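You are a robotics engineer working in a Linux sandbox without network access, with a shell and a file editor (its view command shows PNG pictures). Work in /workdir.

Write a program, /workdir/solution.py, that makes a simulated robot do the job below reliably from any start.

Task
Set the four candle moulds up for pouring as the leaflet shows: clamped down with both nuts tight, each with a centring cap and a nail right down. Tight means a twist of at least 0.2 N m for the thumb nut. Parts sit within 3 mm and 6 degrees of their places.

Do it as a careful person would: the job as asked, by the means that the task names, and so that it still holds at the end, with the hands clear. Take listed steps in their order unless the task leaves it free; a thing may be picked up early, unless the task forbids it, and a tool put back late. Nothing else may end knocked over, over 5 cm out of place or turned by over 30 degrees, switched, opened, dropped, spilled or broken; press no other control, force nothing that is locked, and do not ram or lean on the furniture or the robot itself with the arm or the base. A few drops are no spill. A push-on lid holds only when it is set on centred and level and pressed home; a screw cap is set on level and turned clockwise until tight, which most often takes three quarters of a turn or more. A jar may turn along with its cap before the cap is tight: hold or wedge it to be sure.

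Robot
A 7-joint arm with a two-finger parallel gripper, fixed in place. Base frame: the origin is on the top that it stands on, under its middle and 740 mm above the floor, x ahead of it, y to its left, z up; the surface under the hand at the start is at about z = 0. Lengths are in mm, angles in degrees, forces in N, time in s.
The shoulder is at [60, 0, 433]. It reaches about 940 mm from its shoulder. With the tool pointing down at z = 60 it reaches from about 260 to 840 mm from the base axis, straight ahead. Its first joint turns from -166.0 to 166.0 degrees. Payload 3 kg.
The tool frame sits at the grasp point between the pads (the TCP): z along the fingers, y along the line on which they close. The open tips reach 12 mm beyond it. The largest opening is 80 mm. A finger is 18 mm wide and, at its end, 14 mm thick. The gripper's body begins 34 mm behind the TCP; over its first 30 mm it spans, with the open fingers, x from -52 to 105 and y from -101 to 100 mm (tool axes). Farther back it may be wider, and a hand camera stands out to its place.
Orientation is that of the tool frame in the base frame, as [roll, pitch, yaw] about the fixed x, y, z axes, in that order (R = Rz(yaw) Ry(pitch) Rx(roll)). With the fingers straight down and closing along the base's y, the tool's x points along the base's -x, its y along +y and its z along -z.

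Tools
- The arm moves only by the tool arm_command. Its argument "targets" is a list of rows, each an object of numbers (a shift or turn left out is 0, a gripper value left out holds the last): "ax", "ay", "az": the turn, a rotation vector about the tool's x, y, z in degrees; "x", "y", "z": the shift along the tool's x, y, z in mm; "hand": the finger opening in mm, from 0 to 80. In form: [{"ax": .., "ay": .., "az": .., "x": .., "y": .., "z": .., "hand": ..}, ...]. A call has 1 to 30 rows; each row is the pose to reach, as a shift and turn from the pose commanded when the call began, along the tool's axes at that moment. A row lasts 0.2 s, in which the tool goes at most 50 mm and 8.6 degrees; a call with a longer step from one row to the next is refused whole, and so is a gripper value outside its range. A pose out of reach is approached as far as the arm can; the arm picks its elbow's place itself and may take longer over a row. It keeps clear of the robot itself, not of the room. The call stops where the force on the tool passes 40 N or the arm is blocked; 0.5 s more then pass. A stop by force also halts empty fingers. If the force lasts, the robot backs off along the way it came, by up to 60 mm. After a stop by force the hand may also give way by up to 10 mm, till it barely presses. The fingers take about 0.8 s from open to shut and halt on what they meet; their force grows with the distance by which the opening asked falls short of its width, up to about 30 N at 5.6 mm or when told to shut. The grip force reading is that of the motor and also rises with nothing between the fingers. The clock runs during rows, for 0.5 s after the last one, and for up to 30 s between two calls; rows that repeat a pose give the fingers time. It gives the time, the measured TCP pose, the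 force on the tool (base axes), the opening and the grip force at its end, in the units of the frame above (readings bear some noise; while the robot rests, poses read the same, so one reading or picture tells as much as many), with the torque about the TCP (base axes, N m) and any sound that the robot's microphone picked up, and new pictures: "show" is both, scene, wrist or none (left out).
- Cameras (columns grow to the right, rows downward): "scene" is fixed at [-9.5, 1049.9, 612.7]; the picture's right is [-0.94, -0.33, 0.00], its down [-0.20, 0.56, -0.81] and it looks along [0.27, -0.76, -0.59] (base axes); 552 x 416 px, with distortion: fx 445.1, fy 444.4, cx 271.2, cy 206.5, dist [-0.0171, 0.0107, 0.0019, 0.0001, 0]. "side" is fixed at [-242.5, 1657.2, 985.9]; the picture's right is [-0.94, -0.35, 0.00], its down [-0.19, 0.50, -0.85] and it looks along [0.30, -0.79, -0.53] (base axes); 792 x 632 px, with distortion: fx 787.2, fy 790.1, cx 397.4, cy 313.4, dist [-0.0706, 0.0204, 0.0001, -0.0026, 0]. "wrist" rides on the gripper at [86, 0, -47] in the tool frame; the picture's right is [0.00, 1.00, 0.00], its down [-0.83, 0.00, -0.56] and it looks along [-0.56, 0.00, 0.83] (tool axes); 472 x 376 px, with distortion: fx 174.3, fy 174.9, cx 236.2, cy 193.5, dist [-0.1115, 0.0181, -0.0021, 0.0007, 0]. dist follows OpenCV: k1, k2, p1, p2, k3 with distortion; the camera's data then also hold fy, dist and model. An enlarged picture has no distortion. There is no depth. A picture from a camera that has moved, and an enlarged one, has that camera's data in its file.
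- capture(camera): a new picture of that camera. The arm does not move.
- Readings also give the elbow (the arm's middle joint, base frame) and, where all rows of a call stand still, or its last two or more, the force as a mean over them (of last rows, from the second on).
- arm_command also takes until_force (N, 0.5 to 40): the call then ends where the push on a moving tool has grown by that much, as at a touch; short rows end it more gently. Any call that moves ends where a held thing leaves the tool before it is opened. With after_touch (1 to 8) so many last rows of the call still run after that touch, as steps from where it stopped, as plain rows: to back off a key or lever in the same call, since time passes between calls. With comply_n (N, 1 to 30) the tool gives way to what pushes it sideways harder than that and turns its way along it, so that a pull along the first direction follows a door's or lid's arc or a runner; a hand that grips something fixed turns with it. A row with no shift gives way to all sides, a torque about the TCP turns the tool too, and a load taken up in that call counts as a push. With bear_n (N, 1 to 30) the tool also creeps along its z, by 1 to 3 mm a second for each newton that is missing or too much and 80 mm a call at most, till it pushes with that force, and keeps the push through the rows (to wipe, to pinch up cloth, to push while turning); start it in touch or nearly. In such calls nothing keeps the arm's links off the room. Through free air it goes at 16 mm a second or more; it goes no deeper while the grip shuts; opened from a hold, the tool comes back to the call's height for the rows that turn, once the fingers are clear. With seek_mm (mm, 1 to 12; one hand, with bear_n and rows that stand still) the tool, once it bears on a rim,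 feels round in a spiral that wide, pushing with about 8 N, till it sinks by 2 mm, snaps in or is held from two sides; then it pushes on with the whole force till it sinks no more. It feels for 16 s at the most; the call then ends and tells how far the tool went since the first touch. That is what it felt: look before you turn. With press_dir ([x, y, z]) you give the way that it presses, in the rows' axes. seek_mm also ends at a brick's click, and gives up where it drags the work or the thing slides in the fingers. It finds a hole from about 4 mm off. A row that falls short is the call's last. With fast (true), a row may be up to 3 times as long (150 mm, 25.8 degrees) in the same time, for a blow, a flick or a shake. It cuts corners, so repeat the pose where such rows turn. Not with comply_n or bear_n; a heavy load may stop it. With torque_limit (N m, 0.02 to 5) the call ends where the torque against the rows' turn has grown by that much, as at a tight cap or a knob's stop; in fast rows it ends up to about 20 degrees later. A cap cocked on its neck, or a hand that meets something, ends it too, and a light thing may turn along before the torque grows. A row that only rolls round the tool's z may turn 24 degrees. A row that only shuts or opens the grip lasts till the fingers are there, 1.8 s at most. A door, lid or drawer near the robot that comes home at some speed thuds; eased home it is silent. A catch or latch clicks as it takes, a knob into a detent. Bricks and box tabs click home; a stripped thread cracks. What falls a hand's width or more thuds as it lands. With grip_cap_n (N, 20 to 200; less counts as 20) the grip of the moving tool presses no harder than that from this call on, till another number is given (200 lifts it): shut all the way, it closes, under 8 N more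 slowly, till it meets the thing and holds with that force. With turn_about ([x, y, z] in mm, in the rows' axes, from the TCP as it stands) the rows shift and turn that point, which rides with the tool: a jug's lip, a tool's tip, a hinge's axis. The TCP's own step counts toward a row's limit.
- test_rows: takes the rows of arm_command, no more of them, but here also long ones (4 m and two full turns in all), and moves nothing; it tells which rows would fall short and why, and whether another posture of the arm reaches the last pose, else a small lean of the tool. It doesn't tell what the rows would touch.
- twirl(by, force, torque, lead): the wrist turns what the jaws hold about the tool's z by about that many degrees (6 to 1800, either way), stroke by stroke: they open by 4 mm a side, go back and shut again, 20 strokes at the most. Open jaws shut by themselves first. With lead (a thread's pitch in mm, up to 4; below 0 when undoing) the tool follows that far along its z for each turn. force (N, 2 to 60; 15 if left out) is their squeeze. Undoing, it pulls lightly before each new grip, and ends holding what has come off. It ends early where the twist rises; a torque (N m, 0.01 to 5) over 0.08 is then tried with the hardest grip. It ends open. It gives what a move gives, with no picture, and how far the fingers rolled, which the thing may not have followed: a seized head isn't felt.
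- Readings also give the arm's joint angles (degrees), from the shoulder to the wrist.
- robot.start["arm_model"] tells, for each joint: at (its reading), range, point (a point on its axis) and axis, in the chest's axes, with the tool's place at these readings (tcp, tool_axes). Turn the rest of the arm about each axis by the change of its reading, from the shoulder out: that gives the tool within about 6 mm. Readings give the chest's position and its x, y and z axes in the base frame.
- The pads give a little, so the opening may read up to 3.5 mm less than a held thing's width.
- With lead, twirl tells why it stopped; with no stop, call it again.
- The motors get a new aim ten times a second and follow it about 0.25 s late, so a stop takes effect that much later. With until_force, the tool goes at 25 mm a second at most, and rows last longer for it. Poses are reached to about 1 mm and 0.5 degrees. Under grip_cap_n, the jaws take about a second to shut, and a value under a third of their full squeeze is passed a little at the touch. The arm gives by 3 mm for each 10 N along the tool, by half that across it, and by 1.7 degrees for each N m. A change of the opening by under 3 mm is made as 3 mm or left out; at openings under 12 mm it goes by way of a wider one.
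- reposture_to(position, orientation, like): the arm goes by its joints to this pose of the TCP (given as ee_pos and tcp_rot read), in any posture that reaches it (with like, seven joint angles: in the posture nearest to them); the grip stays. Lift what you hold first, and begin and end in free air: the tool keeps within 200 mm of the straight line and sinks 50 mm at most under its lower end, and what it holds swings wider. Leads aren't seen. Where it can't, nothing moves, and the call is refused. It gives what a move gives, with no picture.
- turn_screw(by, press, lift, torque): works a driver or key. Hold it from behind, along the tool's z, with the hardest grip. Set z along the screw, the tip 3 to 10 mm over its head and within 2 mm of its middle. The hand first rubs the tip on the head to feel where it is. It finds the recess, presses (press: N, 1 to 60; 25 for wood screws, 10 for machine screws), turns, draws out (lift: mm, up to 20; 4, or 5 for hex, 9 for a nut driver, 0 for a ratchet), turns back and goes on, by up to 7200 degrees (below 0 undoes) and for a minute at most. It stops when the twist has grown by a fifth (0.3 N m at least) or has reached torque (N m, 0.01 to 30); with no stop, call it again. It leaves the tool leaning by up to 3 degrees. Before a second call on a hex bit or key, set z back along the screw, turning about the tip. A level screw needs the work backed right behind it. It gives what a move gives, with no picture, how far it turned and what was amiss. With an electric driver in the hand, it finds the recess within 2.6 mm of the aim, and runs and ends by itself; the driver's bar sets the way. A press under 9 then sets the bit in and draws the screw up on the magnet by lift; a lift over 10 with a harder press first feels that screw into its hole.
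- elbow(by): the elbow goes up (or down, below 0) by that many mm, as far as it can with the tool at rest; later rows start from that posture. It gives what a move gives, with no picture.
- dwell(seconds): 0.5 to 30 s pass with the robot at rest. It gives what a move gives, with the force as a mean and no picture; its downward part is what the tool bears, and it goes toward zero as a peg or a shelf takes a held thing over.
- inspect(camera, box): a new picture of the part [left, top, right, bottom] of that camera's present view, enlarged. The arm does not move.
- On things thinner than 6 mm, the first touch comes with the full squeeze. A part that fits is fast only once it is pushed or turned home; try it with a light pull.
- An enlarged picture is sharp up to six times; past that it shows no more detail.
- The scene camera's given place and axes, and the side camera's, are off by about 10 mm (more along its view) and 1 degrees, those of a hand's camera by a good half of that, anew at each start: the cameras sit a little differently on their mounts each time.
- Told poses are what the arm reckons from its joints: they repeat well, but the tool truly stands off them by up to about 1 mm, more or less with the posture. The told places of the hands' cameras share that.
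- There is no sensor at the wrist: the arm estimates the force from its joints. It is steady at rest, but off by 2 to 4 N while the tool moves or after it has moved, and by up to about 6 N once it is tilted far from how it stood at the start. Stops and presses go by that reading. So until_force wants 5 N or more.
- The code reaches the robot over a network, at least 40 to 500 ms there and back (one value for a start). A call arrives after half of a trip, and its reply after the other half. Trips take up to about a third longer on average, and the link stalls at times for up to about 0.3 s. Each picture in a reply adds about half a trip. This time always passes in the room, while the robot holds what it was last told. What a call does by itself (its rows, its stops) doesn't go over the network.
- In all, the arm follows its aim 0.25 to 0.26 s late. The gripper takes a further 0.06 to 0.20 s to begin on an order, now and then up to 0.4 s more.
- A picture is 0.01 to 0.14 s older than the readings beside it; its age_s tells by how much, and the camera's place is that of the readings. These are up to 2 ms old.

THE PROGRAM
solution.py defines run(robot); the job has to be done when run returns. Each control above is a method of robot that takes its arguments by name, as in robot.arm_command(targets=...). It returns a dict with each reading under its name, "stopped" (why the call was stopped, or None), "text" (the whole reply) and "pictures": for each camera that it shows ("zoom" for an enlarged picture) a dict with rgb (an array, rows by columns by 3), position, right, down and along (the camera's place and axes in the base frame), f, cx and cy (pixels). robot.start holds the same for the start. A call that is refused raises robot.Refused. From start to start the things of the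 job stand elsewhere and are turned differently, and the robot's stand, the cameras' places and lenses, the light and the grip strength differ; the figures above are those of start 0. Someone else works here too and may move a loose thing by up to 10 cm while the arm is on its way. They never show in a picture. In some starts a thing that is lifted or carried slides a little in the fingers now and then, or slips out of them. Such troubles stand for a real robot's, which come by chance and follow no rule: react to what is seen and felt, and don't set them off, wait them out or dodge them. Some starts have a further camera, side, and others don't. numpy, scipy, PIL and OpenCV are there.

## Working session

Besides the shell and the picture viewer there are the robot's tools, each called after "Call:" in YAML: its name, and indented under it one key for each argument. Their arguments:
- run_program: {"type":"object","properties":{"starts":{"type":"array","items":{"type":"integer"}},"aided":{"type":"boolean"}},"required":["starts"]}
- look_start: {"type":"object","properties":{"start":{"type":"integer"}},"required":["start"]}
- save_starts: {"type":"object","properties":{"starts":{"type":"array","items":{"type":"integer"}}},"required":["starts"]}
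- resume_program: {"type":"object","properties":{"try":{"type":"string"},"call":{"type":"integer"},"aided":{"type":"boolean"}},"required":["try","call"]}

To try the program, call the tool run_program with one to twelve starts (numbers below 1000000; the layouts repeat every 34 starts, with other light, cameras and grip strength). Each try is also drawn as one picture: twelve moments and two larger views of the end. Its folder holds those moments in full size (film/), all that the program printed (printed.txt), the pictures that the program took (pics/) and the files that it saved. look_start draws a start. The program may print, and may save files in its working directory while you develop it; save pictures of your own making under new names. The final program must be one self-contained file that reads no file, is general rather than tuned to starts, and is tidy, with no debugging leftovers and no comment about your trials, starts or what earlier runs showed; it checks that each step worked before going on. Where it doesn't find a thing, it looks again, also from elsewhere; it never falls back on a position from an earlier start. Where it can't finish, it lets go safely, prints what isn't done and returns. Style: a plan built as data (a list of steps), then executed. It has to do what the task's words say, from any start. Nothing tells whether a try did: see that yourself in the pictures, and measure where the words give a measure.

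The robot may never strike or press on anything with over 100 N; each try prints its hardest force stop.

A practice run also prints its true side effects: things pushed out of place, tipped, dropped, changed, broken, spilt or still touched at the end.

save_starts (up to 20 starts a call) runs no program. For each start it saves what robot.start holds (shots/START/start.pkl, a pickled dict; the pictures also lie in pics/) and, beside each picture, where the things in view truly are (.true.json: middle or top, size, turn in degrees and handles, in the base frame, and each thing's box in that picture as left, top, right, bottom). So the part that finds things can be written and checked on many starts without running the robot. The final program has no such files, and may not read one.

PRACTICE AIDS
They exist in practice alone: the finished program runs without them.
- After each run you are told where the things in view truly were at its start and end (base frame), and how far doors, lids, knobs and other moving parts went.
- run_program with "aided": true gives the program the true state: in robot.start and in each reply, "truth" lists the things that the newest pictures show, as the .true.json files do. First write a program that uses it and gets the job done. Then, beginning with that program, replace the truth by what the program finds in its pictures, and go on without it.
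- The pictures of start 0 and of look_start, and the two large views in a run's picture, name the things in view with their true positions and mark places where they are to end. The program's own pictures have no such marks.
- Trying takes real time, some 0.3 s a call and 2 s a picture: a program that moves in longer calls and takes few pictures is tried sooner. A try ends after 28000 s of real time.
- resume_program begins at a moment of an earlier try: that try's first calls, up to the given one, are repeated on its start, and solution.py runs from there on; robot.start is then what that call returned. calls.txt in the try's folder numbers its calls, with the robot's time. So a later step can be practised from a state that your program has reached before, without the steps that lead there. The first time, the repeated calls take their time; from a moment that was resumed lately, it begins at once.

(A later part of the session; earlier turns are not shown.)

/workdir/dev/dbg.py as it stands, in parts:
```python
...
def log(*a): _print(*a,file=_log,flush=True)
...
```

Call:
run_program:
  starts: [36,37,45,46,51,55]

```text
start 36: the program ran to its end; ended at 1601 s after 549 calls; force stops 0; side effects: none; picture: runs/018_start36/film.png
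truly, at the start (base frame, mm): cooling plate middle [245.0, 261.0, 43.0], turned -98.0 degrees; single mould middle [320.0, 79.0, 43.0], turned -91.0 degrees; centring cap middle [225.0, 81.0, 21.0], turned -91.0 degrees; long nail middle [274.0, 588.0, 59.0], turned -90.0 degrees; single mould middle [319.0, -3.0, 43.0], turned -91.0 degrees; centring cap middle [224.0, -1.0, 21.0], turned -91.0 degrees; long nail middle [274.0, 543.0, 59.0], turned -90.0 degrees; single mould middle [415.0, 77.0, 43.0], turned -91.0 degrees; centring cap middle [222.0, -83.0, 21.0], turned -91.0 degrees; long nail middle [274.0, 498.0, 59.0], turned -90.0 degrees; single mould middle [414.0, -5.0, 43.0], turned -91.0 degrees; centring cap middle [317.0, -85.0, 21.0], turned -91.0 degrees; long nail middle [274.0, 453.0, 59.0], turned -90.0 degrees; clamp plate middle [382.0, 520.0, 25.0], turned -90.0 degrees; thumb nut middle [212.0, 555.0, 17.0], turned -90.0 degrees; thumb nut middle [171.0, 442.0, 11.0], turned -76.0 degrees
truly, at the end (base frame, mm): cooling plate middle [240.0, 260.0, 43.0], turned -100.0 degrees; single mould middle [211.0, 303.0, 44.0], turned -26.0 degrees; centring cap middle [269.0, 217.0, 83.0], turned -101.0 degrees; long nail middle [197.0, 230.0, 64.0], turned -41.0 degrees; single mould middle [284.0, 290.0, 44.0], turned -42.0 degrees; centring cap middle [283.0, 290.0, 83.0], turned -99.0 degrees; long nail middle [269.0, 217.0, 64.0], turned -57.0 degrees; single mould middle [197.0, 230.0, 44.0], turned -71.0 degrees; centring cap middle [211.0, 304.0, 83.0], turned -99.0 degrees; long nail middle [211.0, 304.0, 64.0], turned -76.0 degrees; single mould middle [270.0, 217.0, 44.0], turned -111.0 degrees; centring cap middle [197.0, 230.0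, 83.0], turned -102.0 degrees; long nail middle [283.0, 290.0, 64.0], turned -105.0 degrees; clamp plate middle [240.0, 261.0, 78.0], turned -100.0 degrees; thumb nut middle [225.0, 171.0, 76.0], turned 19.0 degrees; thumb nut middle [256.0, 349.0, 76.0], turned -37.0 degrees
#72 fit mould 2: the fingers didn't close on the mould
#88 fit mould 2: the mould isn't where it was
#162 fit mould 2: the mould stopped 9 mm above its seat
#549 The moulds are ready for pouring.

start 37: the program ran to its end; ended at 1300 s after 466 calls; force stops 0; side effects: none; picture: runs/018_start37/film.png
truly, at the start (base frame, mm): cooling plate middle [271.0, 260.0, 43.0], turned -14.0 degrees; single mould middle [321.0, 75.0, 43.0], turned -96.0 degrees; centring cap middle [226.0, 86.0, 21.0], turned -96.0 degrees; long nail middle [276.0, 589.0, 59.0], turned -92.0 degrees; single mould middle [312.0, -6.0, 43.0], turned -96.0 degrees; centring cap middle [217.0, 4.0, 21.0], turned -96.0 degrees; long nail middle [275.0, 544.0, 59.0], turned -92.0 degrees; single mould middle [415.0, 64.0, 43.0], turned -96.0 degrees; centring cap middle [208.0, -77.0, 21.0], turned -96.0 degrees; long nail middle [274.0, 499.0, 59.0], turned -92.0 degrees; single mould middle [406.0, -17.0, 43.0], turned -96.0 degrees; centring cap middle [302.0, -88.0, 21.0], turned -96.0 degrees; long nail middle [272.0, 454.0, 59.0], turned -92.0 degrees; clamp plate middle [382.0, 518.0, 25.0], turned -92.0 degrees; thumb nut middle [214.0, 598.0, 17.0], turned 125.0 degrees; thumb nut middle [231.0, 451.0, 17.0], turned 161.0 degrees
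truly, at the end (base frame, mm): cooling plate middle [271.0, 260.0, 43.0], turned -14.0 degrees; single mould middle [244.0, 305.0, 44.0], turned -78.0 degrees; centring cap middle [297.0, 215.0, 82.0], turned -12.0 degrees; long nail middle [226.0, 232.0, 64.0], turned -65.0 degrees; single mould middle [316.0, 287.0, 44.0], turned -51.0 degrees; centring cap middle [315.0, 288.0, 82.0], turned -13.0 degrees; long nail middle [297.0, 215.0, 64.0], turned -115.0 degrees; single mould middle [298.0, 215.0, 44.0], turned -65.0 degrees; centring cap middle [243.0, 305.0, 83.0], turned -10.0 degrees; long nail middle [243.0, 304.0, 64.0], turned -99.0 degrees; single mould middle [226.0, 233.0, 44.0], turned -7.0 degrees; centring cap middle [226.0, 232.0, 83.0], turned -15.0 degrees; long nail middle [315.0, 288.0, 64.0], turned -129.0 degrees; clamp plate middle [271.0, 261.0, 78.0], turned 166.0 degrees; thumb nut middle [358.0, 238.0, 76.0], turned -16.0 degrees; thumb nut middle [183.0, 281.0, 76.0], turned 74.0 degrees
#57 fit mould 1: the mould isn't where it was
#466 The moulds are ready for pouring.

start 45: the program ran to its end; ended at 708 s after 256 calls; force stops 0; side effects: none; picture: runs/018_start45/film.png
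truly, at the start (base frame, mm): cooling plate middle [262.0, 158.0, 43.0], turned -90.0 degrees; single mould middle [304.0, -16.0, 43.0], turned -94.0 degrees; centring cap middle [209.0, -10.0, 21.0], turned -94.0 degrees; long nail middle [274.0, 488.0, 59.0], turned -90.0 degrees; single mould middle [299.0, -98.0, 43.0], turned -94.0 degrees; centring cap middle [204.0, -92.0, 21.0], turned -94.0 degrees; long nail middle [274.0, 443.0, 59.0], turned -90.0 degrees; single mould middle [399.0, -23.0, 43.0], turned -94.0 degrees; centring cap middle [199.0, -174.0, 21.0], turned -94.0 degrees; long nail middle [274.0, 398.0, 59.0], turned -90.0 degrees; single mould middle [377.0, -108.0, 43.0], turned -26.0 degrees; centring cap middle [293.0, -180.0, 21.0], turned -94.0 degrees; long nail middle [274.0, 353.0, 59.0], turned -90.0 degrees; clamp plate middle [388.0, 394.0, 25.0], turned -87.0 degrees; thumb nut middle [170.0, 498.0, 10.0], turned 28.0 degrees; thumb nut middle [209.0, 326.0, 17.0], turned 41.0 degrees
truly, at the end (base frame, mm): cooling plate middle [262.0, 158.0, 43.0], turned -90.0 degrees; single mould middle [304.0, -16.0, 43.0], turned -94.0 degrees; centring cap middle [209.0, -10.0, 21.0], turned -94.0 degrees; long nail middle [274.0, 488.0, 59.0], turned -90.0 degrees; single mould middle [299.0, -98.0, 43.0], turned -94.0 degrees; centring cap middle [204.0, -92.0, 21.0], turned -94.0 degrees; long nail middle [274.0, 443.0, 59.0], turned -90.0 degrees; single mould middle [305.0, 106.0, 46.0], turned -21.0 degrees; centring cap middle [199.0, -174.0, 21.0], turned -94.0 degrees; long nail middle [274.0, 398.0, 59.0], turned -90.0 degrees; single mould middle [226.0, 121.0, 44.0], turned 71.0 degrees; centring cap middle [293.0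, -180.0, 21.0], turned -94.0 degrees; long nail middle [274.0, 353.0, 59.0], turned -90.0 degrees; clamp plate middle [388.0, 394.0, 25.0], turned -87.0 degrees; thumb nut middle [170.0, 498.0, 10.0], turned 28.0 degrees; thumb nut middle [209.0, 326.0, 17.0], turned 41.0 degrees
#51 fit mould 1: the mould has left the fingers
#88 fit mould 1: the hand met something on its way down
#106 fit mould 1: the hand met something on its way down
#124 fit mould 1: the hand met something on its way down
#142 fit mould 1: the hand met something on its way down
#160 fit mould 1: the hand met something on its way down
#161 fit mould 1: the mould has left the fingers
#251 fit mould 1: the mould stopped 11 mm above its seat
#256 Not done: fit mould 1, fit mould 2, fit mould 3, fit mould 4, check the moulds, make room round the plate, fit clamp plate, fit nut 1, fit nut 2, run nut 2 down, run nut 1 down, tighten nut 1, tighten nut 2, tighten nut 1, tighten nut 2, fit cap 1, fit cap 2, fit cap 3, fit cap 4, fit nail 1, fit nail 2, fit nail 3, fit nail 4, press nail 1 home, press nail 2 home, press nail 3 home, press nail 4 home, check the set-up

start 46: the program ran to its end; ended at 628 s after 274 calls; force stops 1, the hardest at 40 N; side effects: none; picture: runs/018_start46/film.png
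truly, at the start (base frame, mm): cooling plate middle [242.0, 253.0, 43.0], turned -87.0 degrees; single mould middle [288.0, 86.0, 43.0], turned -89.0 degrees; centring cap middle [193.0, 84.0, 21.0], turned -89.0 degrees; long nail middle [276.0, 585.0, 59.0], turned -92.0 degrees; single mould middle [290.0, 4.0, 43.0], turned -89.0 degrees; centring cap middle [195.0, 2.0, 21.0], turned -89.0 degrees; long nail middle [275.0, 540.0, 59.0], turned -92.0 degrees; single mould middle [383.0, 89.0, 43.0], turned -89.0 degrees; centring cap middle [197.0, -80.0, 21.0], turned -89.0 degrees; long nail middle [274.0, 495.0, 59.0], turned -92.0 degrees; single mould middle [385.0, 7.0, 43.0], turned -89.0 degrees; centring cap middle [292.0, -78.0, 21.0], turned -89.0 degrees; long nail middle [272.0, 450.0, 59.0], turned -92.0 degrees; clamp plate middle [382.0, 513.0, 25.0], turned -92.0 degrees; thumb nut middle [237.0, 569.0, 17.0], turned 115.0 degrees; thumb nut middle [214.0, 433.0, 17.0], turned -37.0 degrees
truly, at the end (base frame, mm): cooling plate middle [242.0, 253.0, 43.0], turned -87.0 degrees; single mould middle [204.0, 288.0, 44.0], turned -73.0 degrees; centring cap middle [392.0, 314.0, 12.0], turned 30.0 degrees; long nail middle [276.0, 585.0, 59.0], turned -92.0 degrees; single mould middle [277.0, 292.0, 44.0], turned -36.0 degrees; centring cap middle [195.0, 2.0, 21.0], turned -89.0 degrees; long nail middle [275.0, 540.0, 59.0], turned -92.0 degrees; single mould middle [207.0, 214.0, 44.0], turned -38.0 degrees; centring cap middle [197.0, -80.0, 21.0], turned -89.0 degrees; long nail middle [274.0, 495.0, 59.0], turned -92.0 degrees; single mould middle [281.0, 218.0, 44.0], turned -66.0 degrees; centring cap middle [292.0, -78.0, 21.0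], turned -89.0 degrees; long nail middle [272.0, 450.0, 59.0], turned -92.0 degrees; clamp plate middle [242.0, 253.0, 78.0], turned -87.0 degrees; thumb nut middle [247.0, 163.0, 83.0], turned -20.0 degrees; thumb nut middle [219.0, 415.0, 22.0], turned 15.0 degrees
#156 fit nut 1: the fingers didn't close on the nut
#173 fit nut 1: the nut isn't where it was
#256 fit nut 2: the nut has left the fingers
#274 fit nut 2: no nut was found that the hand can take
#274 fit nut 2: no nut was found that the hand can take
#274 fit nut 2: no nut was found that the hand can take
#274 fit nut 2: no nut was found that the hand can take
#274 fit nut 2: no nut was found that the hand can take
#274 fit nut 2: no nut was found that the hand can take
#274 fit nut 2: no nut was found that the hand can take
#274 Not done: fit nut 2, run nut 2 down, run nut 1 down, tighten nut 1, tighten nut 2, tighten nut 1, tighten nut 2, fit cap 1, fit cap 2, fit cap 3, fit cap 4, fit nail 1, fit nail 2, fit nail 3, fit nail 4, press nail 1 home, press nail 2 home, press nail 3 home, press nail 4 home, check the set-up

start 51: the program ran to its end; ended at 1953 s after 553 calls; force stops 1, the hardest at 40 N; side effects: none; picture: runs/018_start51/film.png
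truly, at the start (base frame, mm): cooling plate middle [250.0, 169.0, 43.0], turned -98.0 degrees; single mould middle [310.0, -20.0, 43.0], turned -97.0 degrees; centring cap middle [216.0, -9.0, 21.0], turned -97.0 degrees; long nail middle [274.0, 488.0, 59.0], turned -90.0 degrees; single mould middle [300.0, -101.0, 43.0], turned -97.0 degrees; centring cap middle [206.0, -90.0, 21.0], turned -97.0 degrees; long nail middle [274.0, 443.0, 59.0], turned -90.0 degrees; single mould middle [404.0, -31.0, 43.0], turned -97.0 degrees; centring cap middle [196.0, -171.0, 21.0], turned -97.0 degrees; long nail middle [274.0, 398.0, 59.0], turned -90.0 degrees; single mould middle [395.0, -112.0, 43.0], turned -97.0 degrees; centring cap middle [291.0, -183.0, 21.0], turned -97.0 degrees; long nail middle [274.0, 353.0, 59.0], turned -90.0 degrees; clamp plate middle [382.0, 420.0, 25.0], turned -90.0 degrees; thumb nut middle [190.0, 490.0, 17.0], turned -151.0 degrees; thumb nut middle [212.0, 375.0, 17.0], turned -90.0 degrees
truly, at the end (base frame, mm): cooling plate middle [239.0, 172.0, 43.0], turned -104.0 degrees; single mould middle [284.0, 199.0, 44.0], turned -65.0 degrees; centring cap middle [283.0, 199.0, 83.0], turned -103.0 degrees; long nail middle [194.0, 145.0, 64.0], turned -47.0 degrees; single mould middle [213.0, 218.0, 44.0], turned -49.0 degrees; centring cap middle [213.0, 217.0, 83.0], turned -104.0 degrees; long nail middle [266.0, 127.0, 64.0], turned -61.0 degrees; single mould middle [266.0, 128.0, 44.0], turned -84.0 degrees; centring cap middle [265.0, 128.0, 83.0], turned -104.0 degrees; long nail middle [213.0, 217.0, 64.0], turned -151.0 degrees; single mould middle [195.0, 146.0, 44.0], turned -36.0 degrees; centring cap middle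 [194.0, 145.0, 83.0], turned -104.0 degrees; long nail middle [283.0, 199.0, 64.0], turned -82.0 degrees; clamp plate middle [239.0, 172.0, 78.0], turned -104.0 degrees; thumb nut middle [217.0, 85.0, 76.0], turned 13.0 degrees; thumb nut middle [261.0, 260.0, 76.0], turned -122.0 degrees
#199 run nut 2 down: the cooling plate isn't where it was
#491 check the set-up: nail 4 isn't seen in its place
#505 check the set-up: nail 4 isn't seen in its place
#519 check the set-up: nail 4 isn't seen in its place
#539 check the set-up: nail 4 isn't seen in its place
#553 The moulds are ready for pouring.

start 55: the program ran to its end; ended at 1105 s after 382 calls; force stops 0; side effects: none; picture: runs/018_start55/film.png
truly, at the start (base frame, mm): cooling plate middle [257.0, 261.0, 43.0], turned -89.0 degrees; single mould middle [286.0, 90.0, 43.0], turned 7.0 degrees; centring cap middle [187.0, 76.0, 21.0], turned -90.0 degrees; long nail middle [276.0, 600.0, 59.0], turned -89.0 degrees; single mould middle [282.0, -6.0, 43.0], turned -90.0 degrees; centring cap middle [187.0, -6.0, 21.0], turned -90.0 degrees; long nail middle [277.0, 555.0, 59.0], turned -89.0 degrees; single mould middle [377.0, 76.0, 43.0], turned -90.0 degrees; centring cap middle [187.0, -88.0, 21.0], turned -90.0 degrees; long nail middle [278.0, 510.0, 59.0], turned -89.0 degrees; single mould middle [377.0, -6.0, 43.0], turned -90.0 degrees; centring cap middle [282.0, -88.0, 21.0], turned -90.0 degrees; long nail middle [279.0, 465.0, 59.0], turned -89.0 degrees; clamp plate middle [425.0, 571.0, 25.0], turned -178.0 degrees; thumb nut middle [167.0, 590.0, 13.0], turned -89.0 degrees; thumb nut middle [199.0, 469.0, 17.0], turned -128.0 degrees
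truly, at the end (base frame, mm): cooling plate middle [251.0, 260.0, 43.0], turned -92.0 degrees; single mould middle [216.0, 299.0, 44.0], turned 48.0 degrees; centring cap middle [187.0, 76.0, 21.0], turned -90.0 degrees; long nail middle [276.0, 600.0, 59.0], turned -89.0 degrees; single mould middle [290.0, 295.0, 44.0], turned -43.0 degrees; centring cap middle [187.0, -6.0, 21.0], turned -90.0 degrees; long nail middle [277.0, 555.0, 59.0], turned -89.0 degrees; single mould middle [213.0, 225.0, 44.0], turned -78.0 degrees; centring cap middle [287.0, 221.0, 82.0], turned -93.0 degrees; long nail middle [278.0, 510.0, 59.0], turned -89.0 degrees; single mould middle [287.0, 221.0, 44.0], turned -43.0 degrees; centring cap middle [213.0, 225.0, 83.0], turned -92.0 degrees; long nail middle [279.0, 465.0, 59.0], turned -89.0 degrees; clamp plate middle [252.0, 261.0, 78.0], turned -93.0 degrees; thumb nut middle [255.0, 350.0, 76.0], turned 110.0 degrees; thumb nut middle [247.0, 170.0, 76.0], turned 31.0 degrees
#339 fit cap 3: the hand met something on its way down
#346 fit cap 3: the arm fell short: None
#352 fit cap 3: the arm fell short: None
#358 fit cap 3: the arm fell short: None
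#364 fit cap 3: the arm fell short: None
#370 fit cap 3: the arm fell short: None
#376 fit cap 3: the arm fell short: None
#382 fit cap 3: the arm fell short: None
#382 Not done: fit cap 3, fit cap 4, fit nail 1, fit nail 2, fit nail 3, fit nail 4, press nail 1 home, press nail 2 home, press nail 3 home, press nail 4 home, check the set-up
```

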